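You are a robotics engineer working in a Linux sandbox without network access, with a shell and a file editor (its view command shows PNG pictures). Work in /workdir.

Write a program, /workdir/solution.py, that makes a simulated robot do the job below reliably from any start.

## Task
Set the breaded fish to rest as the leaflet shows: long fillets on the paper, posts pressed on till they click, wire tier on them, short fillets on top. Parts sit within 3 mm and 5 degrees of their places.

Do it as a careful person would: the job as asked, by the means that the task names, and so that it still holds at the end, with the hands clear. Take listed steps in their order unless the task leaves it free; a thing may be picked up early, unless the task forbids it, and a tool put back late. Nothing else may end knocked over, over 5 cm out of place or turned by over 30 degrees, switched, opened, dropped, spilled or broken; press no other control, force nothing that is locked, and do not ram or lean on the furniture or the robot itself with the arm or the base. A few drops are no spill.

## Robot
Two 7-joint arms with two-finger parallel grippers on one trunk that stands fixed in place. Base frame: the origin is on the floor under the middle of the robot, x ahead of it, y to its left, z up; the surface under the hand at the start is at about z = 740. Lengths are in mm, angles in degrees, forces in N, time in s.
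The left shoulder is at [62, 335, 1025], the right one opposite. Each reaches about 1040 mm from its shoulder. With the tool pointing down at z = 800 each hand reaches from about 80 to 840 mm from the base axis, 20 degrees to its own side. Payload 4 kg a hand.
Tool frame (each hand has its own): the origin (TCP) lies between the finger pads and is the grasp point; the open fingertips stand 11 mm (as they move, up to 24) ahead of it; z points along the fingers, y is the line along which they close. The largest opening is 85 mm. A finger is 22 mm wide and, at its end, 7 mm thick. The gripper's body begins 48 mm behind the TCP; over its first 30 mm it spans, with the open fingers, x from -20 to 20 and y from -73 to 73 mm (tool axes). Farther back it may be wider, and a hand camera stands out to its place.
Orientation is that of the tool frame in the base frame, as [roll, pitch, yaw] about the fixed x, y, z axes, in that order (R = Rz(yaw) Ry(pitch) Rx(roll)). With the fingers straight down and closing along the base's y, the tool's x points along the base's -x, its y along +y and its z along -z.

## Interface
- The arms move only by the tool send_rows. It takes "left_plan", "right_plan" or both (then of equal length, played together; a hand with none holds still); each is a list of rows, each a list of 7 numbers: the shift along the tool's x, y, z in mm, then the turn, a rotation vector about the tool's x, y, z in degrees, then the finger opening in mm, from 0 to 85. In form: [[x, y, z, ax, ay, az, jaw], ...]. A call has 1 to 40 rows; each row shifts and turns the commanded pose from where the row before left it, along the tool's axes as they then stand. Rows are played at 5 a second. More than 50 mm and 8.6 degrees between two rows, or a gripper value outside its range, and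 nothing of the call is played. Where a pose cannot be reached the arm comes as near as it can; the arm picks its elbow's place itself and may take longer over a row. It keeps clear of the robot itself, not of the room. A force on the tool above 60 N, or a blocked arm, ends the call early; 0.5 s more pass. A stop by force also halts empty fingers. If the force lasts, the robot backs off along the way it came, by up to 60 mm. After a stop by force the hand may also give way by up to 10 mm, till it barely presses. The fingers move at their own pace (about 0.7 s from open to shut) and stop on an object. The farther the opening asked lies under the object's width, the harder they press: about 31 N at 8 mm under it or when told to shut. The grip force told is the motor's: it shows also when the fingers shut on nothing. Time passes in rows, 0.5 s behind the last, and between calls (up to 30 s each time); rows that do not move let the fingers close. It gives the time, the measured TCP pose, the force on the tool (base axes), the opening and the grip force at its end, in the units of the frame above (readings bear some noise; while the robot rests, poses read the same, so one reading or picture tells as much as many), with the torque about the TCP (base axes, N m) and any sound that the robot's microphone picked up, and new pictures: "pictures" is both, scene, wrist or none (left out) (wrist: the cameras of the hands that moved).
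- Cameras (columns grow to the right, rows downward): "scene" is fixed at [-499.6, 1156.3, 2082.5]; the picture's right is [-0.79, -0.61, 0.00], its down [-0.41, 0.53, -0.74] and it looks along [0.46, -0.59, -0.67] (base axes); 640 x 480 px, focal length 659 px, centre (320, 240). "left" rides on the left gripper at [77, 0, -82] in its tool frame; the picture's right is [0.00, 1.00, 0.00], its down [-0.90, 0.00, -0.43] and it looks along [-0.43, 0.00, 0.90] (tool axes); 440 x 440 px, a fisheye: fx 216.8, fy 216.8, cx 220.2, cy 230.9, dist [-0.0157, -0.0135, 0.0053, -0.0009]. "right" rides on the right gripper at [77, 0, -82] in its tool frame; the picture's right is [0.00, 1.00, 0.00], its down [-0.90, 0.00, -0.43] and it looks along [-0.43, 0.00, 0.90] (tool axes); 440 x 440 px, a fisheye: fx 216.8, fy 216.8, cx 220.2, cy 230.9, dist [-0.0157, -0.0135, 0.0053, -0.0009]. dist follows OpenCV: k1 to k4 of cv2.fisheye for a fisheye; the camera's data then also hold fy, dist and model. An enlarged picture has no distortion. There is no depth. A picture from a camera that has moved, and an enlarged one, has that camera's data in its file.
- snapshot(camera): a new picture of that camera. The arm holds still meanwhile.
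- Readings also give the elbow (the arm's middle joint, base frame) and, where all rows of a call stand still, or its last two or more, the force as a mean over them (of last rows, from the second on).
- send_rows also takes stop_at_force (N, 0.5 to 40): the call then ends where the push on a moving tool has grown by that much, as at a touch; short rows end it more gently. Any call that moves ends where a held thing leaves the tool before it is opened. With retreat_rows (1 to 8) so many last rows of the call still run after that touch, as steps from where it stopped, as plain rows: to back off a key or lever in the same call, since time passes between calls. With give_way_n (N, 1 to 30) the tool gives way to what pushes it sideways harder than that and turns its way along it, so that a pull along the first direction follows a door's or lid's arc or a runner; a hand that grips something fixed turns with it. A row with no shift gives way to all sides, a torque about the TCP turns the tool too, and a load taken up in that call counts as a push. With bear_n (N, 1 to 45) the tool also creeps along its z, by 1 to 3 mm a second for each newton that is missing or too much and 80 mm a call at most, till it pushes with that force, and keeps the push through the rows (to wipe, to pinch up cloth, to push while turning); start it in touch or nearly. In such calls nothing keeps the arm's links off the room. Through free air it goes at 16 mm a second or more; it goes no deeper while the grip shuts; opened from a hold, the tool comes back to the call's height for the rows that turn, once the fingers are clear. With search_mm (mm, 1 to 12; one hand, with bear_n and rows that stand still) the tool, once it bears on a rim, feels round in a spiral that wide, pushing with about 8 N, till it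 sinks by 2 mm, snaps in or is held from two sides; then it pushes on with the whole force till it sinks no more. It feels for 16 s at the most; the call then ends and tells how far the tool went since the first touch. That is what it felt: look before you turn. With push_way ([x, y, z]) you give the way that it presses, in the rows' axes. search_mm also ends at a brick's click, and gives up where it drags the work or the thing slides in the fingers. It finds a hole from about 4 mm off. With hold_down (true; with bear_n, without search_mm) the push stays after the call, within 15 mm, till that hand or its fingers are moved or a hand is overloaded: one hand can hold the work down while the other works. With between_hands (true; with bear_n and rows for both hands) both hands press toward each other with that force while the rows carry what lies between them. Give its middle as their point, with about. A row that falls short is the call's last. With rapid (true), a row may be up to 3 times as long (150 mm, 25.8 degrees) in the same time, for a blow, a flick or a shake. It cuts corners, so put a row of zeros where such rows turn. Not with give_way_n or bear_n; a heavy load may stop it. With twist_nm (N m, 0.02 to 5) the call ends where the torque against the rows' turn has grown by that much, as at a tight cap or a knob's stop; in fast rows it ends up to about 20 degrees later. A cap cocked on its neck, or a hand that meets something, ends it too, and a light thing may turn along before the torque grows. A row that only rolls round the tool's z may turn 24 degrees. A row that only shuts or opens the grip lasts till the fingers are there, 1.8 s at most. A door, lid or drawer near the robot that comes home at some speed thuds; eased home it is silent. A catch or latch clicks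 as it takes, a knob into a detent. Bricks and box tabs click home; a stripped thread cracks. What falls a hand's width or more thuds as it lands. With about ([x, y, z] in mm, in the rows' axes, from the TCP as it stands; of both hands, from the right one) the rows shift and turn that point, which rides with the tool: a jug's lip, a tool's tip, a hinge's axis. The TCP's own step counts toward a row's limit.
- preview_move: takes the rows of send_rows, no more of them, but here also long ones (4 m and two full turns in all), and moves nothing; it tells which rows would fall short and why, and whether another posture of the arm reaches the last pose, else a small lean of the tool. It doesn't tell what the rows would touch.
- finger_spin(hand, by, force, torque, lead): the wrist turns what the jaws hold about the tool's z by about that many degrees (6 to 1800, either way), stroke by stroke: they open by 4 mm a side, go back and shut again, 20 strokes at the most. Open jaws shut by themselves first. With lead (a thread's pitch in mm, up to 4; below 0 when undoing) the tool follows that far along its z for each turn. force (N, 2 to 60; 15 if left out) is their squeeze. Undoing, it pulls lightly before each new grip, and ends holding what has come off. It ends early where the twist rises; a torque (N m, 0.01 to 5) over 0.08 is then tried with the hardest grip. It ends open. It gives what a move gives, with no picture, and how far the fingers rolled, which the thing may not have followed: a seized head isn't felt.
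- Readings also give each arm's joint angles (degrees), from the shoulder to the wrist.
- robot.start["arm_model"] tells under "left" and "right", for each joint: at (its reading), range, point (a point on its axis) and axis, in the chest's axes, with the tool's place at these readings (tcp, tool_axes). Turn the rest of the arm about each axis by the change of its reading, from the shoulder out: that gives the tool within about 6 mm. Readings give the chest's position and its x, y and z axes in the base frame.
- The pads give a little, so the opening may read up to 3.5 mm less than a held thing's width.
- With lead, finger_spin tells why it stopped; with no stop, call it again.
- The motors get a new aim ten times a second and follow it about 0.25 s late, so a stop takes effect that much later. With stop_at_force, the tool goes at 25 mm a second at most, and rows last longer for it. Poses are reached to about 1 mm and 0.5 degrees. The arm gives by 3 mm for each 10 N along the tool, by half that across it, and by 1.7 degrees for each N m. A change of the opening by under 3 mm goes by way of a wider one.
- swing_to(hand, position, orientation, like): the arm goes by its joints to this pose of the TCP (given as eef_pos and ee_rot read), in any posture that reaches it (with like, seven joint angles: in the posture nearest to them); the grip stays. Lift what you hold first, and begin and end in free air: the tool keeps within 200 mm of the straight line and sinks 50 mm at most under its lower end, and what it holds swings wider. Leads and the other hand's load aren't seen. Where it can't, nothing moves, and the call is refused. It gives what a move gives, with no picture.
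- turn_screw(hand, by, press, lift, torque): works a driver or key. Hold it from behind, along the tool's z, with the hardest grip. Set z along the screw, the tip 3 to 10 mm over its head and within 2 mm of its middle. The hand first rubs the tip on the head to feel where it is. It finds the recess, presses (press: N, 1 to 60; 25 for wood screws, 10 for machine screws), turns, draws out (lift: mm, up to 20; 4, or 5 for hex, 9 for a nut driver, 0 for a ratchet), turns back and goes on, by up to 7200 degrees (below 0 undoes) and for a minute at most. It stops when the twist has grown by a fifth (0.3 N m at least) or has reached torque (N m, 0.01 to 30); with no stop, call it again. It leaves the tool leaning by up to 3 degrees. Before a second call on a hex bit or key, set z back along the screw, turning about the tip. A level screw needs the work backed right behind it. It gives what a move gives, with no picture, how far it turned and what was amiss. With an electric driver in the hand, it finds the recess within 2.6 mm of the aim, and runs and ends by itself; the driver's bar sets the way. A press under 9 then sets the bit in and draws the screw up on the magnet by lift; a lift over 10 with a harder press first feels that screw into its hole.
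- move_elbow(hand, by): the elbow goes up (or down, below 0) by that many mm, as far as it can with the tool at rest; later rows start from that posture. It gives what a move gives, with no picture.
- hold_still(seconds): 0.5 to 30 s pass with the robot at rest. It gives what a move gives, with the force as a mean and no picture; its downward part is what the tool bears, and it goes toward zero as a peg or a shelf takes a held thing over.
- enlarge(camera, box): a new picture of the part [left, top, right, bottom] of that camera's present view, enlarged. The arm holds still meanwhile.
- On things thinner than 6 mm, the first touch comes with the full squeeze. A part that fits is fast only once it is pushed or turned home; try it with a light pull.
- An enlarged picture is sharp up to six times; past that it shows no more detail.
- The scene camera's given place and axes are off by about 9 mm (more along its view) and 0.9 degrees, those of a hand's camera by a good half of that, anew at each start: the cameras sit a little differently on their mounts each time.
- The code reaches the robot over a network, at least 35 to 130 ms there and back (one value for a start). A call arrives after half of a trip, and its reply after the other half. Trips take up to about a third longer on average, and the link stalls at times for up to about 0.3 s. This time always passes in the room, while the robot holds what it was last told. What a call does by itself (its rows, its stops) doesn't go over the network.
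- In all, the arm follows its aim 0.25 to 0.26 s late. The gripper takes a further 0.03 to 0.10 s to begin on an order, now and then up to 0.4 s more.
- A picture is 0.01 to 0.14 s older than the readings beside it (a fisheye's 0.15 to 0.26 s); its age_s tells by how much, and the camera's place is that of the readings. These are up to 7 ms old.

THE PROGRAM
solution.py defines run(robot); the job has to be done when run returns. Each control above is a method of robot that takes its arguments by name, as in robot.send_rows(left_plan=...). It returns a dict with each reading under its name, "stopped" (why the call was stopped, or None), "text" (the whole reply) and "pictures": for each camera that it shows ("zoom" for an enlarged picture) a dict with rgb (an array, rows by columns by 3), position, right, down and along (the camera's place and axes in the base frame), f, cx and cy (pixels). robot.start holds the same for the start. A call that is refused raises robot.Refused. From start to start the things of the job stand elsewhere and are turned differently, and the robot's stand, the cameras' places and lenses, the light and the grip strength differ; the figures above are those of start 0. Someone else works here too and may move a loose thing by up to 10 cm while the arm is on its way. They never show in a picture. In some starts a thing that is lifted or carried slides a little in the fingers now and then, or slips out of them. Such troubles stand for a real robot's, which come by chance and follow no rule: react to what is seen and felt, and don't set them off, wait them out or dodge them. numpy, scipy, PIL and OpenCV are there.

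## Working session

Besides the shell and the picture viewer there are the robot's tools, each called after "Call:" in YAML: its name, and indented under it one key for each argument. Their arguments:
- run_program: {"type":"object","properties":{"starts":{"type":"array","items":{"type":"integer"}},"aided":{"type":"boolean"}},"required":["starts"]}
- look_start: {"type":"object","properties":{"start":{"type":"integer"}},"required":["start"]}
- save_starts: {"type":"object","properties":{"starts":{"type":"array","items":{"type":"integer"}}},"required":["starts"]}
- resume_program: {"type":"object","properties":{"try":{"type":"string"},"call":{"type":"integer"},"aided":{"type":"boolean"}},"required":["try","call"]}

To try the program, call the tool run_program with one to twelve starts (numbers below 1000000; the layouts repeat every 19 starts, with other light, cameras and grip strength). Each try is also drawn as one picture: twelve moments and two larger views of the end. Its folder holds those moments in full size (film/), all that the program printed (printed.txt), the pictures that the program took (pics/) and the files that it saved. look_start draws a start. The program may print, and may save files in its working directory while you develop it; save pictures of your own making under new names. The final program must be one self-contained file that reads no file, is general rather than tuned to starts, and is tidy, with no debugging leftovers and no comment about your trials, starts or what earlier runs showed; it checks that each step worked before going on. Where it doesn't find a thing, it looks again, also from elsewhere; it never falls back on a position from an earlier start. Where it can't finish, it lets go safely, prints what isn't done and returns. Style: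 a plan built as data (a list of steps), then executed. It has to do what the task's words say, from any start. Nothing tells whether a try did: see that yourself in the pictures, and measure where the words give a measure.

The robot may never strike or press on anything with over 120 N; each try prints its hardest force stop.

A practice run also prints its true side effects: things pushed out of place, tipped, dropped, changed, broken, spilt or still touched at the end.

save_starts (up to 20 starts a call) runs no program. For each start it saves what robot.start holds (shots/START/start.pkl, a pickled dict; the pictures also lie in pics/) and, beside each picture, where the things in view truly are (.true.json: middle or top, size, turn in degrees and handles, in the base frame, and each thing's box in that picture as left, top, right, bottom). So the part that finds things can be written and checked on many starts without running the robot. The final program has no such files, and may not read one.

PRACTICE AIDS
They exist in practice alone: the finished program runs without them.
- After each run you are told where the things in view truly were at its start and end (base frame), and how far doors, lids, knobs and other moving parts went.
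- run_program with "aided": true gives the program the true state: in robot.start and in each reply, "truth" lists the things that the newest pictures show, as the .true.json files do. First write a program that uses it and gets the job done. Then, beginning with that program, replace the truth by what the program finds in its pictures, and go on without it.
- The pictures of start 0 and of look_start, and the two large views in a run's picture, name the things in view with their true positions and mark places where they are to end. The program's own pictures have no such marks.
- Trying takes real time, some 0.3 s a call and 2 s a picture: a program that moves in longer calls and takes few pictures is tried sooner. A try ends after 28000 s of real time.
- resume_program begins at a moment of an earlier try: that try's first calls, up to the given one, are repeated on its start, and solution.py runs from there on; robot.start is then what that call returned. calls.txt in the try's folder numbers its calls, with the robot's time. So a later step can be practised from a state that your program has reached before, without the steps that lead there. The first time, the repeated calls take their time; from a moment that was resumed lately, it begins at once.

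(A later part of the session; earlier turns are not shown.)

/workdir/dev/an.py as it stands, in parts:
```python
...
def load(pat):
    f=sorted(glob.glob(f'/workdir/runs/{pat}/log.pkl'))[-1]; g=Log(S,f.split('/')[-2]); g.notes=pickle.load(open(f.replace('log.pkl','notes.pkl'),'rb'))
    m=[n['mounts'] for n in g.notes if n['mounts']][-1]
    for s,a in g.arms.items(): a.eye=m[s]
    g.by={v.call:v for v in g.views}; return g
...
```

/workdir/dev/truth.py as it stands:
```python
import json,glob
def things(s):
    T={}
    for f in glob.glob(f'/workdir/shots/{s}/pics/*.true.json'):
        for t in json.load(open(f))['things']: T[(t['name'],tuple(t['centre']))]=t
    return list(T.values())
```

Call:
run_program:
  starts: [221,224,91,230,231,232,233,234]
  aided: true

```text
start 221: the program ran to its end; ended at 1404 s after 727 calls; force stops 0; side effects: none; picture: runs/020_start221/film.png
truly, at the start (base frame, mm): lined resting pan middle [468.0, 71.0, 750.0], turned -163.0 degrees; upper wire tier middle [463.0, 557.0, 769.0], turned 79.0 degrees; long breaded fillet middle [526.0, -148.0, 762.0], turned -87.0 degrees; long breaded fillet middle [518.0, -216.0, 762.0], turned 88.0 degrees; long breaded fillet middle [525.0, -361.0, 762.0], turned -93.0 degrees; long breaded fillet middle [501.0, -431.0, 750.0], turned -93.0 degrees; short breaded fillet middle [391.0, -122.0, 762.0], turned 96.0 degrees; short breaded fillet middle [371.0, -216.0, 762.0], turned 88.0 degrees; short breaded fillet middle [379.0, -284.0, 762.0], turned -92.0 degrees; short breaded fillet middle [349.0, -374.0, 762.0], turned -113.0 degrees; rack post middle [473.0, 319.0, 784.0], turned -144.0 degrees; rack post middle [376.0, 360.0, 784.0], turned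 102.0 degrees; rack post middle [296.0, 252.0, 776.0], turned 74.0 degrees; rack post middle [652.0, 371.0, 776.0], turned -33.0 degrees; black dredging tray middle [460.0, -250.0, 756.0], turned -90.0 degrees; resting stand leaflet middle [787.0, 218.0, 873.0], turned -93.0 degrees
truly, at the end (base frame, mm): lined resting pan middle [468.0, 71.0, 750.0], turned -163.0 degrees; upper wire tier middle [470.0, 71.0, 824.0], turned 17.0 degrees; long breaded fillet middle [553.0, 98.0, 757.0], turned -163.0 degrees; long breaded fillet middle [497.0, 80.0, 757.0], turned -163.0 degrees; long breaded fillet middle [440.0, 63.0, 757.0], turned -163.0 degrees; long breaded fillet middle [382.0, 45.0, 757.0], turned -163.0 degrees; short breaded fillet middle [439.0, 61.0, 819.0], turned -163.0 degrees; short breaded fillet middle [498.0, 79.0, 819.0], turned -163.0 degrees; short breaded fillet middle [555.0, 97.0, 819.0], turned -163.0 degrees; short breaded fillet middle [383.0, 44.0, 819.0], turned -163.0 degrees; rack post middle [626.0, 33.0, 783.0], turned -172.0 degrees; rack post middle [310.0, 110.0, 783.0], turned 60.0 degrees; rack post middle [359.0, -49.0, 783.0], turned 46.0 degrees; rack post middle [578.0, 192.0, 783.0], turned -46.0 degrees; white drying board middle [448.0, 452.0, 750.0], turned -88.0 degrees; black dredging tray middle [460.0, -250.0, 756.0], turned -90.0 degrees
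SWING at [466. 328. 867.] call 344
  width 17.5
The tier swung down in the fingers.
The tier swung down in the fingers.
The tier swung down in the fingers.
set the wire tier on the posts: the left arm was stopped: stopped in row 1 (left hand): the held thing left the tool; the commanded pose is now the measured one
The fish is set to rest.
calls 728 pics 150 t 1403.5 cpu 130

start 224: the program ran to its end; ended at 1018 s after 532 calls; force stops 0; side effects: none; picture: runs/020_start224/film.png
truly, at the start (base frame, mm): lined resting pan middle [594.0, 155.0, 750.0], turned -88.0 degrees; upper wire tier middle [621.0, 577.0, 769.0], turned 153.0 degrees; long breaded fillet middle [626.0, -98.0, 762.0], turned -87.0 degrees; long breaded fillet middle [641.0, -166.0, 762.0], turned -83.0 degrees; long breaded fillet middle [592.0, -399.0, 750.0], turned 91.0 degrees; long breaded fillet middle [638.0, -299.0, 762.0], turned -94.0 degrees; short breaded fillet middle [422.0, -104.0, 762.0], turned 5.0 degrees; short breaded fillet middle [392.0, 44.0, 750.0], turned 62.0 degrees; short breaded fillet middle [473.0, -216.0, 762.0], turned -61.0 degrees; short breaded fillet middle [449.0, -392.0, 750.0], turned 127.0 degrees; rack post middle [368.0, 417.0, 776.0], turned 121.0 degrees; rack post middle [739.0, 319.0, 776.0], turned 171.0 degrees; rack post middle [407.0, 273.0, 776.0], turned 94.0 degrees; rack post middle [380.0, 346.0, 776.0], turned -42.0 degrees; black dredging tray middle [560.0, -200.0, 756.0], turned -90.0 degrees; white drying board middle [567.0, 504.0, 750.0], turned -93.0 degrees
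truly, at the end (base frame, mm): lined resting pan middle [594.0, 155.0, 750.0], turned -88.0 degrees; upper wire tier middle [594.0, 155.0, 824.0], turned 92.0 degrees; long breaded fillet middle [590.0, 245.0, 757.0], turned -87.0 degrees; long breaded fillet middle [596.0, 125.0, 757.0], turned -87.0 degrees; long breaded fillet middle [598.0, 65.0, 757.0], turned -88.0 degrees; long breaded fillet middle [593.0, 184.0, 757.0], turned -87.0 degrees; short breaded fillet middle [599.0, 66.0, 819.0], turned -88.0 degrees; short breaded fillet middle [591.0, 245.0, 819.0], turned -87.0 degrees; short breaded fillet middle [593.0, 185.0, 819.0], turned -87.0 degrees; short breaded fillet middle [596.0, 125.0, 819.0], turned -88.0 degrees; rack post middle [517.0, 11.0, 783.0], turned 79.0 degrees; rack post middle [671.0, 298.0, 783.0], turned 173.0 degrees; rack post middle [505.0, 291.0, 783.0], turned 96.0 degrees; rack post middle [683.0, 18.0, 783.0], turned -69.0 degrees; white drying board middle [567.0, 504.0, 750.0], turned -93.0 degrees; black dredging tray middle [560.0, -198.0, 756.0], turned -90.0 degrees
SWING at [604. 320. 866.] call 309
  width 16.4
The tier swung down in the fingers.
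The fish is set to rest.
calls 533 pics 110 t 1017.6 cpu 81

start 91: the program ran to its end; ended at 1315 s after 634 calls; force stops 0; side effects: none; picture: runs/020_start91/film.png
truly, at the start (base frame, mm): lined resting pan middle [594.0, 155.0, 750.0], turned -88.0 degrees; upper wire tier middle [621.0, 577.0, 769.0], turned 153.0 degrees; long breaded fillet middle [626.0, -98.0, 762.0], turned -87.0 degrees; long breaded fillet middle [641.0, -166.0, 762.0], turned -83.0 degrees; long breaded fillet middle [592.0, -399.0, 750.0], turned 91.0 degrees; long breaded fillet middle [638.0, -299.0, 762.0], turned -94.0 degrees; short breaded fillet middle [422.0, -104.0, 762.0], turned 5.0 degrees; short breaded fillet middle [392.0, 44.0, 750.0], turned 62.0 degrees; short breaded fillet middle [473.0, -216.0, 762.0], turned -61.0 degrees; short breaded fillet middle [449.0, -392.0, 750.0], turned 127.0 degrees; rack post middle [368.0, 417.0, 776.0], turned 121.0 degrees; rack post middle [739.0, 319.0, 776.0], turned 171.0 degrees; rack post middle [407.0, 273.0, 776.0], turned 94.0 degrees; rack post middle [380.0, 346.0, 776.0], turned -42.0 degrees; black dredging tray middle [560.0, -200.0, 756.0], turned -90.0 degrees; white drying board middle [567.0, 504.0, 750.0], turned -93.0 degrees
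truly, at the end (base frame, mm): lined resting pan middle [594.0, 155.0, 750.0], turned -88.0 degrees; upper wire tier middle [595.0, 155.0, 824.0], turned 93.0 degrees; long breaded fillet middle [591.0, 245.0, 757.0], turned -87.0 degrees; long breaded fillet middle [596.0, 126.0, 757.0], turned -87.0 degrees; long breaded fillet middle [598.0, 65.0, 757.0], turned -88.0 degrees; long breaded fillet middle [594.0, 186.0, 757.0], turned -87.0 degrees; short breaded fillet middle [599.0, 66.0, 819.0], turned -87.0 degrees; short breaded fillet middle [590.0, 246.0, 819.0], turned -88.0 degrees; short breaded fillet middle [593.0, 185.0, 819.0], turned -88.0 degrees; short breaded fillet middle [596.0, 124.0, 819.0], turned -88.0 degrees; rack post middle [517.0, 11.0, 783.0], turned 78.0 degrees; rack post middle [671.0, 298.0, 783.0], turned 173.0 degrees; rack post middle [505.0, 291.0, 783.0], turned 97.0 degrees; rack post middle [683.0, 18.0, 783.0], turned -69.0 degrees; white drying board middle [567.0, 504.0, 750.0], turned -93.0 degrees; black dredging tray middle [560.0, -200.0, 756.0], turned -90.0 degrees
SWING at [609. 414. 866.] call 308
  width 15.5
The tier swung down in the fingers.
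lay short fillet 1 on the tier: the left arm was stopped: stopped in row 10 (left hand): the held thing left the tool; the commanded pose is now the measured one
lay short fillet 2 on the tier: the right arm was stopped: stopped in row 23 (right hand): the held thing left the tool; the commanded pose is now the measured one
lay short fillet 4 on the tier: the fingers did not find the fillet
The fish is set to rest.
calls 635 pics 138 t 1314.6 cpu 150

start 230: the program ran to its end; ended at 4978 s after 2118 calls; force stops 0; side effects: none; picture: runs/020_start230/film.png
truly, at the start (base frame, mm): lined resting pan middle [515.0, 55.0, 750.0], turned -90.0 degrees; upper wire tier middle [486.0, 516.0, 769.0], turned 49.0 degrees; long breaded fillet middle [576.0, -198.0, 762.0], turned -87.0 degrees; long breaded fillet middle [568.0, -266.0, 762.0], turned 88.0 degrees; long breaded fillet middle [455.0, -487.0, 750.0], turned 75.0 degrees; long breaded fillet middle [642.0, -376.0, 762.0], turned 16.0 degrees; short breaded fillet middle [429.0, -198.0, 762.0], turned -87.0 degrees; short breaded fillet middle [656.0, -82.0, 750.0], turned -177.0 degrees; short breaded fillet middle [429.0, -334.0, 762.0], turned -92.0 degrees; short breaded fillet middle [421.0, -402.0, 762.0], turned 93.0 degrees; rack post middle [695.0, 238.0, 776.0], turned -159.0 degrees; rack post middle [684.0, 121.0, 776.0], turned 80.0 degrees; rack post middle [384.0, 84.0, 776.0], turned -14.0 degrees; rack post middle [327.0, 214.0, 776.0], turned -168.0 degrees; black dredging tray middle [510.0, -300.0, 756.0], turned -90.0 degrees
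truly, at the end (base frame, mm): lined resting pan middle [512.0, 28.0, 750.0], turned -90.0 degrees; upper wire tier middle [514.0, 387.0, 775.0], turned 64.0 degrees; long breaded fillet middle [513.0, 120.0, 757.0], turned -90.0 degrees; long breaded fillet middle [513.0, 61.0, 757.0], turned -91.0 degrees; long breaded fillet middle [513.0, -59.0, 757.0], turned -91.0 degrees; long breaded fillet middle [512.0, 2.0, 757.0], turned -90.0 degrees; short breaded fillet middle [429.0, -198.0, 762.0], turned -87.0 degrees; short breaded fillet middle [590.0, -219.0, 762.0], turned -90.0 degrees; short breaded fillet middle [429.0, -334.0, 762.0], turned -92.0 degrees; short breaded fillet middle [421.0, -402.0, 762.0], turned 93.0 degrees; rack post middle [596.0, 167.0, 783.0], turned -159.0 degrees; rack post middle [594.0, -113.0, 783.0], turned 65.0 degrees; rack post middle [428.0, -112.0, 783.0], turned -29.0 degrees; rack post middle [430.0, 168.0, 783.0], turned 177.0 degrees; black dredging tray middle [510.0, -300.0, 756.0], turned -90.0 degrees; white drying board middle [487.0, 369.0, 750.0], turned -86.0 degrees
SWING at [499. 326. 867.] call 414
  width 17.3
The tier swung down in the fingers.
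set the wire tier on the posts: the left arm fell short of its goal
The tier swung down in the fingers.
set the wire tier on the posts: the hands cannot get at a long fillet
set the wire tier on the posts: the hands cannot get at a long fillet
set the wire tier on the posts: the hands cannot get at a long fillet
set the wire tier on the posts: the hands cannot get at a long fillet
set the wire tier on the posts: the hands cannot get at a long fillet
set the wire tier on the posts: the hands cannot get at a long fillet
set the wire tier on the posts: the hands cannot get at a long fillet
set the wire tier on the posts: the hands cannot get at a long fillet
set the wire tier on the posts: the hands cannot get at a long fillet
set the wire tier on the posts: the hands cannot get at a long fillet
set the wire tier on the posts: the hands cannot get at a long fillet
set the wire tier on the posts: the hands cannot get at a long fillet
set the wire tier on the posts: the hands cannot get at a long fillet
set the wire tier on the posts: the hands cannot get at a long fillet
set the wire tier on the posts: the hands cannot get at a long fillet
set the wire tier on the posts: the hands cannot get at a long fillet
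set the wire tier on the posts: the hands cannot get at a long fillet
set the wire tier on the posts: the hands cannot get at a long fillet
set the wire tier on the posts: the hands cannot get at a long fillet
Not done: set the wire tier on the posts, and the 6 steps after it.
calls 2119 pics 701 t 4977.9 cpu 1217

start 231: the program ran to its end; ended at 4291 s after 1737 calls; force stops 0; side effects: none; picture: runs/020_start231/film.png
truly, at the start (base frame, mm): lined resting pan middle [563.0, 61.0, 750.0], turned -92.0 degrees; upper wire tier middle [496.0, 446.0, 769.0], turned -10.0 degrees; long breaded fillet middle [576.0, -198.0, 762.0], turned -87.0 degrees; long breaded fillet middle [568.0, -266.0, 762.0], turned 88.0 degrees; long breaded fillet middle [576.0, -334.0, 762.0], turned -92.0 degrees; long breaded fillet middle [568.0, -402.0, 762.0], turned 93.0 degrees; short breaded fillet middle [334.0, -113.0, 750.0], turned -27.0 degrees; short breaded fillet middle [433.0, -176.0, 762.0], turned -63.0 degrees; short breaded fillet middle [397.0, -373.0, 762.0], turned 26.0 degrees; short breaded fillet middle [421.0, -498.0, 750.0], turned -60.0 degrees; rack post middle [388.0, 60.0, 776.0], turned -80.0 degrees; rack post middle [348.0, 286.0, 784.0], turned -142.0 degrees; rack post middle [451.0, 298.0, 784.0], turned 24.0 degrees; rack post middle [682.0, 301.0, 776.0], turned 155.0 degrees; black dredging tray middle [510.0, -300.0, 756.0], turned -90.0 degrees; white drying board middle [505.0, 390.0, 750.0], turned -90.0 degrees
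truly, at the end (base frame, mm): lined resting pan middle [563.0, 61.0, 750.0], turned -92.0 degrees; upper wire tier middle [563.0, 74.0, 813.0], turned -92.0 degrees; long breaded fillet middle [560.0, -27.0, 757.0], turned -92.0 degrees; long breaded fillet middle [562.0, 31.0, 757.0], turned -92.0 degrees; long breaded fillet middle [564.0, 91.0, 757.0], turned -92.0 degrees; long breaded fillet middle [567.0, 150.0, 757.0], turned -92.0 degrees; short breaded fillet middle [334.0, -113.0, 750.0], turned -27.0 degrees; short breaded fillet middle [433.0, -176.0, 762.0], turned -63.0 degrees; short breaded fillet middle [397.0, -373.0, 762.0], turned 26.0 degrees; short breaded fillet middle [421.0, -498.0, 750.0], turned -60.0 degrees; rack post middle [640.0, -82.0, 783.0], turned -113.0 degrees; rack post middle [474.0, -76.0, 783.0], turned -175.0 degrees; rack post middle [485.0, 204.0, 783.0], turned 6.0 degrees; rack post middle [651.0, 197.0, 783.0], turned 138.0 degrees; black dredging tray middle [510.0, -300.0, 756.0], turned -90.0 degrees; white drying board middle [505.0, 390.0, 750.0], turned -90.0 degrees
SWING at [505. 382. 868.] call 304
  width 17.2
The tier swung down in the fingers.
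The tier swung down in the fingers.
set the wire tier on the posts: the left arm was stopped: stopped in row 11 (left hand): the held thing left the tool; the commanded pose is now the measured one
Not in sight: tier
set the wire tier on the posts: no tier is in sight
Not in sight: tier
set the wire tier on the posts: no tier is in sight
Not in sight: tier
set the wire tier on the posts: no tier is in sight
Not in sight: tier
set the wire tier on the posts: no tier is in sight
Not in sight: tier
set the wire tier on the posts: no tier is in sight
Not in sight: tier
set the wire tier on the posts: no tier is in sight
Not in sight: tier
set the wire tier on the posts: no tier is in sight
Not in sight: tier
set the wire tier on the posts: no tier is in sight
Not in sight: tier
set the wire tier on the posts: no tier is in sight
Not in sight: tier
set the wire tier on the posts: no tier is in sight
Not in sight: tier
set the wire tier on the posts: no tier is in sight
Not in sight: tier
set the wire tier on the posts: no tier is in sight
Not in sight: tier
set the wire tier on the posts: no tier is in sight
Not in sight: tier
set the wire tier on the posts: no tier is in sight
Not in sight: tier
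set the wire tier on the posts: no tier is in sight
Not in sight: tier
set the wire tier on the posts: no tier is in sight
Not in sight: tier
set the wire tier on the posts: no tier is in sight
Not in sight: tier
set the wire tier on the posts: no tier is in sight
Not done: set the wire tier on the posts, and the 6 steps after it.
calls 1738 pics 618 t 4291.1 cpu 1077

start 232: the program ran to its end; ended at 1181 s after 655 calls; force stops 0; side effects: none; picture: runs/020_start232/film.png
truly, at the start (base frame, mm): lined resting pan middle [610.0, 115.0, 750.0], turned -89.0 degrees; upper wire tier middle [571.0, 536.0, 769.0], turned -81.0 degrees; long breaded fillet middle [635.0, -138.0, 762.0], turned -87.0 degrees; long breaded fillet middle [668.0, -216.0, 762.0], turned 88.0 degrees; long breaded fillet middle [676.0, -284.0, 762.0], turned -92.0 degrees; long breaded fillet middle [668.0, -352.0, 762.0], turned 93.0 degrees; short breaded fillet middle [422.0, 56.0, 750.0], turned -12.0 degrees; short breaded fillet middle [521.0, -216.0, 762.0], turned 88.0 degrees; short breaded fillet middle [529.0, -284.0, 762.0], turned -92.0 degrees; short breaded fillet middle [421.0, -70.0, 750.0], turned 5.0 degrees; rack post middle [735.0, 331.0, 784.0], turned -63.0 degrees; rack post middle [694.0, 317.0, 784.0], turned 169.0 degrees; rack post middle [748.0, 277.0, 776.0], turned 42.0 degrees; rack post middle [798.0, 329.0, 776.0], turned -68.0 degrees; black dredging tray middle [610.0, -250.0, 756.0], turned -90.0 degrees; white drying board middle [601.0, 457.0, 750.0], turned -91.0 degrees
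truly, at the end (base frame, mm): lined resting pan middle [611.0, 115.0, 750.0], turned -89.0 degrees; upper wire tier middle [611.0, 115.0, 824.0], turned -89.0 degrees; long breaded fillet middle [608.0, 204.0, 757.0], turned -88.0 degrees; long breaded fillet middle [613.0, 25.0, 757.0], turned -89.0 degrees; long breaded fillet middle [612.0, 86.0, 757.0], turned -88.0 degrees; long breaded fillet middle [610.0, 145.0, 757.0], turned -89.0 degrees; short breaded fillet middle [610.0, 144.0, 819.0], turned -89.0 degrees; short breaded fillet middle [611.0, 84.0, 819.0], turned -89.0 degrees; short breaded fillet middle [612.0, 25.0, 819.0], turned -89.0 degrees; short breaded fillet middle [609.0, 205.0, 819.0], turned -89.0 degrees; rack post middle [525.0, 253.0, 783.0], turned -76.0 degrees; rack post middle [691.0, 257.0, 783.0], turned 171.0 degrees; rack post middle [697.0, -23.0, 783.0], turned 13.0 degrees; rack post middle [531.0, -27.0, 783.0], turned -97.0 degrees; white drying board middle [601.0, 457.0, 750.0], turned -91.0 degrees; black dredging tray middle [611.0, -250.0, 756.0], turned -90.0 degrees
SWING at [608. 141. 864.] call 384
  width 17.3
The tier swung down in the fingers.
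set the wire tier on the posts: the tier may have touched the long fillets
The fish is set to rest.
calls 656 pics 134 t 1181.1 cpu 157

start 233: the program ran to its end; ended at 1058 s after 554 calls; force stops 0; side effects: none; picture: runs/020_start233/film.png
truly, at the start (base frame, mm): lined resting pan middle [428.0, 110.0, 750.0], turned -86.0 degrees; upper wire tier middle [444.0, 482.0, 769.0], turned -1.0 degrees; long breaded fillet middle [526.0, -148.0, 762.0], turned -87.0 degrees; long breaded fillet middle [518.0, -216.0, 762.0], turned 88.0 degrees; long breaded fillet middle [526.0, -284.0, 762.0], turned -92.0 degrees; long breaded fillet middle [518.0, -352.0, 762.0], turned 93.0 degrees; short breaded fillet middle [379.0, -148.0, 762.0], turned -87.0 degrees; short breaded fillet middle [356.0, -375.0, 762.0], turned -72.0 degrees; short breaded fillet middle [379.0, -284.0, 762.0], turned -92.0 degrees; short breaded fillet middle [508.0, -445.0, 750.0], turned -144.0 degrees; rack post middle [275.0, 103.0, 776.0], turned 50.0 degrees; rack post middle [655.0, 426.0, 776.0], turned -26.0 degrees; rack post middle [647.0, 358.0, 776.0], turned 93.0 degrees; rack post middle [502.0, 358.0, 784.0], turned -49.0 degrees; black dredging tray middle [460.0, -250.0, 756.0], turned -90.0 degrees; white drying board middle [443.0, 447.0, 750.0], turned -91.0 degrees
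truly, at the end (base frame, mm): lined resting pan middle [428.0, 110.0, 750.0], turned -85.0 degrees; upper wire tier middle [427.0, 110.0, 824.0], turned -85.0 degrees; long breaded fillet middle [427.0, 139.0, 757.0], turned -86.0 degrees; long breaded fillet middle [436.0, 20.0, 757.0], turned -85.0 degrees; long breaded fillet middle [430.0, 80.0, 757.0], turned -85.0 degrees; long breaded fillet middle [421.0, 200.0, 757.0], turned -86.0 degrees; short breaded fillet middle [421.0, 200.0, 819.0], turned -85.0 degrees; short breaded fillet middle [435.0, 21.0, 819.0], turned -86.0 degrees; short breaded fillet middle [426.0, 140.0, 819.0], turned -85.0 degrees; short breaded fillet middle [430.0, 80.0, 819.0], turned -85.0 degrees; rack post middle [334.0, 243.0, 783.0], turned 54.0 degrees; rack post middle [356.0, -36.0, 783.0], turned -77.0 degrees; rack post middle [522.0, -23.0, 783.0], turned 53.0 degrees; rack post middle [500.0, 256.0, 783.0], turned -59.0 degrees; white drying board middle [443.0, 447.0, 750.0], turned -91.0 degrees; black dredging tray middle [460.0, -250.0, 756.0], turned -90.0 degrees
set the wire tier on the posts: the left arm was stopped: stopped in row 1 (left hand): the held thing left the tool; the commanded pose is now the measured one
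SWING at [430. 346. 869.] call 386
  width 15.7
The tier swung down in the fingers.
The fish is set to rest.
calls 555 pics 116 t 1058.1 cpu 113

start 234: the program ran to its end; ended at 2970 s after 1191 calls; force stops 0; side effects: none; picture: runs/020_start234/film.png
truly, at the start (base frame, mm): lined resting pan middle [515.0, 155.0, 750.0], turned -90.0 degrees; upper wire tier middle [544.0, 594.0, 769.0], turned -110.0 degrees; long breaded fillet middle [626.0, -107.0, 762.0], turned -143.0 degrees; long breaded fillet middle [408.0, -379.0, 750.0], turned 83.0 degrees; long breaded fillet middle [576.0, -234.0, 762.0], turned -92.0 degrees; long breaded fillet middle [568.0, -302.0, 762.0], turned 93.0 degrees; short breaded fillet middle [429.0, -98.0, 762.0], turned -87.0 degrees; short breaded fillet middle [421.0, -166.0, 762.0], turned 88.0 degrees; short breaded fillet middle [429.0, -234.0, 762.0], turned -92.0 degrees; short breaded fillet middle [421.0, -302.0, 762.0], turned 93.0 degrees; rack post middle [689.0, 254.0, 776.0], turned 54.0 degrees; rack post middle [366.0, 205.0, 776.0], turned 46.0 degrees; rack post middle [702.0, 176.0, 776.0], turned 128.0 degrees; rack post middle [365.0, 388.0, 784.0], turned 97.0 degrees; black dredging tray middle [510.0, -200.0, 756.0], turned -90.0 degrees; resting stand leaflet middle [854.0, 146.0, 873.0], turned -83.0 degrees
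truly, at the end (base frame, mm): lined resting pan middle [515.0, 155.0, 750.0], turned -90.0 degrees; upper wire tier middle [560.0, 640.0, 769.0], turned -109.0 degrees; long breaded fillet middle [516.0, 185.0, 757.0], turned -90.0 degrees; long breaded fillet middle [516.0, 65.0, 757.0], turned -90.0 degrees; long breaded fillet middle [515.0, 245.0, 757.0], turned -90.0 degrees; long breaded fillet middle [516.0, 135.0, 757.0], turned -92.0 degrees; short breaded fillet middle [429.0, -98.0, 762.0], turned -87.0 degrees; short breaded fillet middle [421.0, -166.0, 762.0], turned 88.0 degrees; short breaded fillet middle [429.0, -234.0, 762.0], turned -92.0 degrees; short breaded fillet middle [421.0, -302.0, 762.0], turned 93.0 degrees; rack post middle [598.0, 295.0, 783.0], turned 55.0 degrees; rack post middle [432.0, 295.0, 783.0], turned 61.0 degrees; rack post middle [598.0, 15.0, 783.0], turned 113.0 degrees; rack post middle [432.0, 15.0, 783.0], turned 52.0 degrees; white drying board middle [517.0, 492.0, 750.0], turned -92.0 degrees; black dredging tray middle [510.0, -200.0, 756.0], turned -90.0 degrees
SWING at [518. 215. 863.] call 337
  width 17.2
The tier swung down in the fingers.
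set the wire tier on the posts: the tier may have touched the long fillets
The tier swung down in the fingers.
The tier swung down in the fingers.
set the wire tier on the posts: the hands cannot get at a long fillet
set the wire tier on the posts: the hands cannot get at a long fillet
set the wire tier on the posts: the hands cannot get at a long fillet
set the wire tier on the posts: the hands cannot get at a long fillet
set the wire tier on the posts: the hands cannot get at a long fillet
set the wire tier on the posts: the hands cannot get at a long fillet
set the wire tier on the posts: the hands cannot get at a long fillet
set the wire tier on the posts: the hands cannot get at a long fillet
set the wire tier on the posts: the hands cannot get at a long fillet
set the wire tier on the posts: the hands cannot get at a long fillet
set the wire tier on the posts: the hands cannot get at a long fillet
set the wire tier on the posts: the hands cannot get at a long fillet
set the wire tier on the posts: the hands cannot get at a long fillet
set the wire tier on the posts: the hands cannot get at a long fillet
set the wire tier on the posts: the hands cannot get at a long fillet
set the wire tier on the posts: the hands cannot get at a long fillet
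set the wire tier on the posts: the hands cannot get at a long fillet
set the wire tier on the posts: the hands cannot get at a long fillet
set the wire tier on the posts: the hands cannot get at a long fillet
Not done: set the wire tier on the posts, and the 6 steps after it.
calls 1192 pics 291 t 2970.2 cpu 553
```

```bash
cd /workdir/dev; export OMP_NUM_THREADS=1 OPENBLAS_NUM_THREADS=1; cat > t_sw2.py <<'E'
from an import *
g=load(sys.argv[1]); lo,hi=map(int,sys.argv[2:4])
for i in range(lo,hi):
    n,k,r,tag=g.L[i]
    s='left' if 'left_plan' in k else 'right' if 'right_plan' in k else None
    T=[t for t in r.get('truth') or [] if 'tier' in t['name']]
    if s: print(i,s[0],len(k[s+'_plan']),'S' if 'stop_at_force' in k else ' ',np.round(r[s+'_eef_pos']).astype(int),np.round(r[s+'_ee_rot']).astype(int),'F',np.round(r[s+'_ft_force']).astype(int),'T%.2f'%np.hypot(*r[s+'_wrist_torque'][:2]),'w',r[s+'_grip_width'],T and (T[0]['centre'],T[0]['tilt']),(r['stopped'] or '')[30:60])
E
python3 t_sw2.py 020_start230 412 450; echo; python3 t_sw2.py 020_start231 302 345
```

```text
412 l 1 S [558 468 919] [179   0 -26] F [ 1 -1 -2] T0.39 w 13.5 ([498.0, 341.0, 890.0], 1) 
413 l 1 S [556 453 919] [179   0 -24] F [ 0  0 -3] T0.35 w 13.5 ([499.0, 324.0, 891.0], 1) 
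414 l 4   [556 452 919] [179   0 -24] F [ 0  0 -2] T0.09 w 17.3 ([506.0, 340.0, 834.0], 24) 
415 l 3   [556 452 919] [179   0 -24] F [ 0  1 -1] T0.00 w 17.3 ([506.0, 340.0, 834.0], 24) 
416 l 3   [555 452 918] [-178    0  -24] F [ 0  0 -1] T0.01 w 17.0 ([506.0, 340.0, 833.0], 24) 
417 l 3   [555 452 917] [-175    0  -24] F [-1  0 -2] T0.19 w 16.3 ([507.0, 341.0, 832.0], 23) 
418 l 3   [553 452 918] [-172    0  -24] F [ 0  0 -3] T0.24 w 15.8 ([506.0, 341.0, 832.0], 23) 
419 l 3   [553 452 918] [-169    0  -24] F [ 0  0 -2] T0.14 w 15.5 ([506.0, 342.0, 832.0], 23) 
420 l 3   [552 451 917] [-166    0  -24] F [ 0  0 -2] T0.17 w 14.9 ([505.0, 342.0, 832.0], 23) 
421 l 3   [553 450 918] [-163    0  -24] F [-1  1 -2] T0.15 w 14.1 ([506.0, 342.0, 832.0], 23) 
422 l 3   [553 450 918] [-160    0  -24] F [-1  0 -1] T0.16 w 13.8 ([507.0, 343.0, 832.0], 23) 
423 l 3   [552 448 918] [-158    0  -24] F [ 0  0 -2] T0.10 w 12.8 ([506.0, 342.0, 832.0], 23) 
424 l 3   [552 448 917] [-155    0  -24] F [0 0 0] T0.24 w 13.1 ([507.0, 343.0, 832.0], 23) 
425 l 24   [560 468 929] [-179    0  -24] F [ 8 16 10] T0.51 w 16.0 ([510.0, 360.0, 832.0], 26) 
426 l 3   [553 453 914] [178   0 -24] F [ 4 14  7] T0.48 w 16.0 ([501.0, 341.0, 824.0], 23) 
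427 l 3   [553 452 916] [178   0 -24] F [1 9 3] T0.43 w 16.0 ([501.0, 340.0, 825.0], 24) 
428 l 1 S [554 453 914] [177   0 -24] F [2 2 0] T0.18 w 16.0 ([501.0, 341.0, 824.0], 23) 
429 l 3   [553 453 913] [-180    0  -25] F [1 3 0] T0.13 w 15.6 ([501.0, 341.0, 823.0], 23) 
430 l 3   [554 457 914] [-179    0  -25] F [ 0  0 -2] T0.09 w 15.2 ([499.0, 346.0, 825.0], 22) 
431 l 3   [552 456 915] [-176    0  -25] F [ 0  1 -2] T0.07 w 14.8 ([499.0, 347.0, 825.0], 22) 
432 l 3   [552 456 914] [-173    0  -25] F [ 0  0 -3] T0.14 w 14.5 ([499.0, 348.0, 825.0], 22) 
433 l 3   [552 456 915] [-170    0  -25] F [ 0 -1 -2] T0.06 w 14.0 ([500.0, 349.0, 826.0], 22) 
434 l 3   [551 455 915] [-167    0  -25] F [ 0  0 -3] T0.09 w 13.5 ([500.0, 348.0, 825.0], 22) 
435 l 3   [552 454 915] [-164    0  -25] F [ 0  0 -2] T0.11 w 13.2 ([501.0, 349.0, 825.0], 22) 
436 l 3   [551 454 916] [-161    0  -25] F [ 0  0 -2] T0.04 w 13.2 ([501.0, 349.0, 826.0], 22) 
437 l 20   [561 476 930] [-178    0  -25] F [ 0  1 -1] T0.10 w 0.0 ([507.0, 368.0, 776.0], 3)  the held thing left the tool;
438 l 40 S [562 477 780] [-178    0  -25] F [1 0 3] T0.04 w 0.0 ([508.0, 370.0, 776.0], 3)  the force on the tool changed
439 l 1   [562 477 780] [-178    0  -25] F [-1 -1  2] T0.06 w 33.5 ([513.0, 385.0, 775.0], 3) 
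440 l 8   [562 477 830] [-178    0  -25] F [0 0 1] T0.01 w 33.9 ([514.0, 387.0, 775.0], 3) 
441 l 1   [562 477 830] [-178    0  -25] F [ 0  0 -1] T0.03 w 33.9 ([514.0, 387.0, 775.0], 3) 
442 l 7   [562 477 873] [-178    0  -25] F [0 0 0] T0.03 w 33.9 ([514.0, 387.0, 775.0], 3) 
443 l 21   [516  54 859] [-180  -10 -122] F [ 0  0 -1] T0.03 w 85.4 ([514.0, 387.0, 775.0], 3) 
445 l 3   [529  75 862] [ 180  -20 -122] F [0 0 0] T0.02 w 85.4 ([514.0, 387.0, 775.0], 3) 
447 l 3   [543  98 866] [-180  -32 -122] F [ 0  0 -1] T0.03 w 85.4 ([514.0, 387.0, 775.0], 3) 
449 l 9   [571 145 872] [-180  -55 -122] F [0 1 0] T0.07 w 85.4 ([514.0, 387.0, 775.0], 3) 

302 l 1 S [373 445 923] [180   0  70] F [ 1  0 -2] T0.40 w 12.8 ([505.0, 397.0, 897.0], 0) 
303 l 1 S [378 437 922] [180   0  67] F [ 0  0 -3] T0.38 w 12.8 ([507.0, 382.0, 896.0], 0) 
304 l 4   [378 438 922] [180   0  67] F [ 0  0 -3] T0.28 w 17.2 ([492.0, 389.0, 842.0], 23) 
305 l 3   [378 438 922] [180   0  67] F [ 0  0 -3] T0.32 w 17.2 ([492.0, 389.0, 842.0], 23) 
306 l 3   [379 438 923] [-178    0   67] F [ 0 -1 -2] T0.26 w 17.2 ([489.0, 391.0, 836.0], 25) 
307 l 3   [380 438 923] [-175    0   67] F [-1  0 -2] T0.10 w 16.7 ([489.0, 392.0, 834.0], 26) 
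308 l 3   [380 438 924] [-172    0   67] F [ 1  0 -1] T0.18 w 16.4 ([487.0, 392.0, 834.0], 26) 
309 l 3   [380 438 923] [-169    0   67] F [ 0  0 -2] T0.11 w 16.2 ([488.0, 392.0, 834.0], 26) 
310 l 3   [381 437 923] [-165    0   67] F [ 0  0 -3] T0.28 w 15.2 ([488.0, 392.0, 834.0], 26) 
311 l 3   [381 437 923] [-163    0   67] F [ 0 -1 -2] T0.25 w 14.9 ([487.0, 392.0, 834.0], 26) 
312 l 3   [382 437 922] [-160    0   67] F [-1  0 -3] T0.29 w 14.0 ([488.0, 393.0, 834.0], 26) 
313 l 3   [383 437 922] [-157    0   67] F [ 0  0 -3] T0.28 w 13.0 ([487.0, 393.0, 834.0], 26) 
314 l 3   [384 437 923] [-154    0   67] F [-1  0 -1] T0.09 w 12.7 ([487.0, 393.0, 834.0], 26) 
315 l 24   [377 438 923] [179   0  66] F [-1  0 -2] T0.39 w 13.2 ([506.0, 383.0, 892.0], 0) 
316 l 1 S [382 431 921] [180   0  64] F [ 0 -1 -2] T0.34 w 13.2 ([508.0, 369.0, 889.0], 1) 
317 l 1 S [388 423 921] [179   0  61] F [ 0  0 -2] T0.36 w 13.2 ([511.0, 355.0, 890.0], 0) 
318 l 1 S [393 416 920] [179   0  58] F [ 1  1 -2] T0.36 w 13.2 ([512.0, 342.0, 890.0], 0) 
319 l 1 S [400 408 920] [179   0  55] F [ 0  0 -2] T0.37 w 13.2 ([515.0, 328.0, 889.0], 0) 
320 l 1 S [407 400 920] [179   0  52] F [ 0  1 -3] T0.37 w 13.2 ([518.0, 314.0, 889.0], 0) 
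321 l 1 S [414 392 919] [179   0  49] F [ 0 -1 -2] T0.39 w 13.2 ([520.0, 300.0, 888.0], 0) 
322 l 1 S [421 383 918] [179   0  46] F [ 0  0 -3] T0.40 w 13.2 ([522.0, 287.0, 878.0], 2) 
323 l 1 S [429 374 917] [179   0  43] F [ 1  1 -3] T0.37 w 13.2 ([524.0, 272.0, 878.0], 2) 
324 l 1 S [436 365 918] [178   0  40] F [ 1  0 -2] T0.35 w 13.2 ([527.0, 259.0, 878.0], 2) 
325 l 1 S [444 356 917] [178   0  37] F [-1 -1 -3] T0.36 w 13.2 ([530.0, 245.0, 879.0], 1) 
326 l 1 S [453 348 916] [178   0  34] F [ 0  0 -2] T0.37 w 13.2 ([533.0, 232.0, 877.0], 2) 
327 l 1 S [462 339 916] [178   0  31] F [ 0  1 -3] T0.35 w 13.2 ([536.0, 219.0, 878.0], 1) 
328 l 1 S [470 328 916] [178   0  28] F [ 0  0 -2] T0.39 w 13.2 ([537.0, 205.0, 878.0], 1) 
329 l 1 S [480 318 915] [178   0  26] F [-1  0 -3] T0.34 w 13.2 ([541.0, 191.0, 878.0], 1) 
330 l 1 S [488 306 914] [178   0  22] F [ 1  0 -3] T0.38 w 13.2 ([542.0, 177.0, 876.0], 1) 
331 l 1 S [496 296 914] [178   0  20] F [ 0  0 -3] T0.39 w 13.2 ([544.0, 163.0, 877.0], 1) 
332 l 1 S [506 283 914] [177   0  16] F [ 1  0 -3] T0.36 w 13.2 ([546.0, 148.0, 877.0], 1) 
333 l 1 S [515 271 913] [177   0  14] F [ 0  1 -3] T0.38 w 13.2 ([549.0, 135.0, 877.0], 1) 
334 l 1 S [523 260 911] [177   0  11] F [ 0 -1 -3] T0.38 w 13.2 ([550.0, 122.0, 875.0], 1) 
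335 l 1 S [534 248 912] [177   0   8] F [ 1 -1 -3] T0.38 w 13.2 ([554.0, 108.0, 875.0], 1) 
336 l 1 S [544 234 911] [177   0   5] F [ 0  0 -2] T0.39 w 13.2 ([557.0, 94.0, 875.0], 1) 
337 l 1 S [553 221 911] [177   0   2] F [ 0  1 -3] T0.37 w 13.2 ([558.0, 80.0, 875.0], 0) 
338 l 1 S [563 209 911] [177   0  -1] F [-1  2 -1] T0.24 w 14.0 ([562.0, 73.0, 849.0], 10) 
339 l 1 S [569 206 911] [177   0  -1] F [1 7 0] T0.28 w 14.4 ([568.0, 70.0, 849.0], 10) 
340 l 3   [569 204 911] [180   0  -1] F [1 6 0] T0.17 w 13.9 ([568.0, 70.0, 849.0], 10) 
341 l 3   [569 204 911] [-177    0   -1] F [2 5 1] T0.13 w 13.9 ([568.0, 70.0, 849.0], 10) 
342 l 3   [569 202 911] [-174    0   -1] F [ 1  4 -1] T0.20 w 13.5 ([569.0, 70.0, 849.0], 10) 
343 l 3   [570 201 911] [-172    0   -2] F [2 2 0] T0.04 w 13.2 ([569.0, 68.0, 850.0], 9) 
344 l 3   [571 200 911] [-169    0   -2] F [2 3 0] T0.14 w 13.2 ([569.0, 68.0, 850.0], 9) 
```

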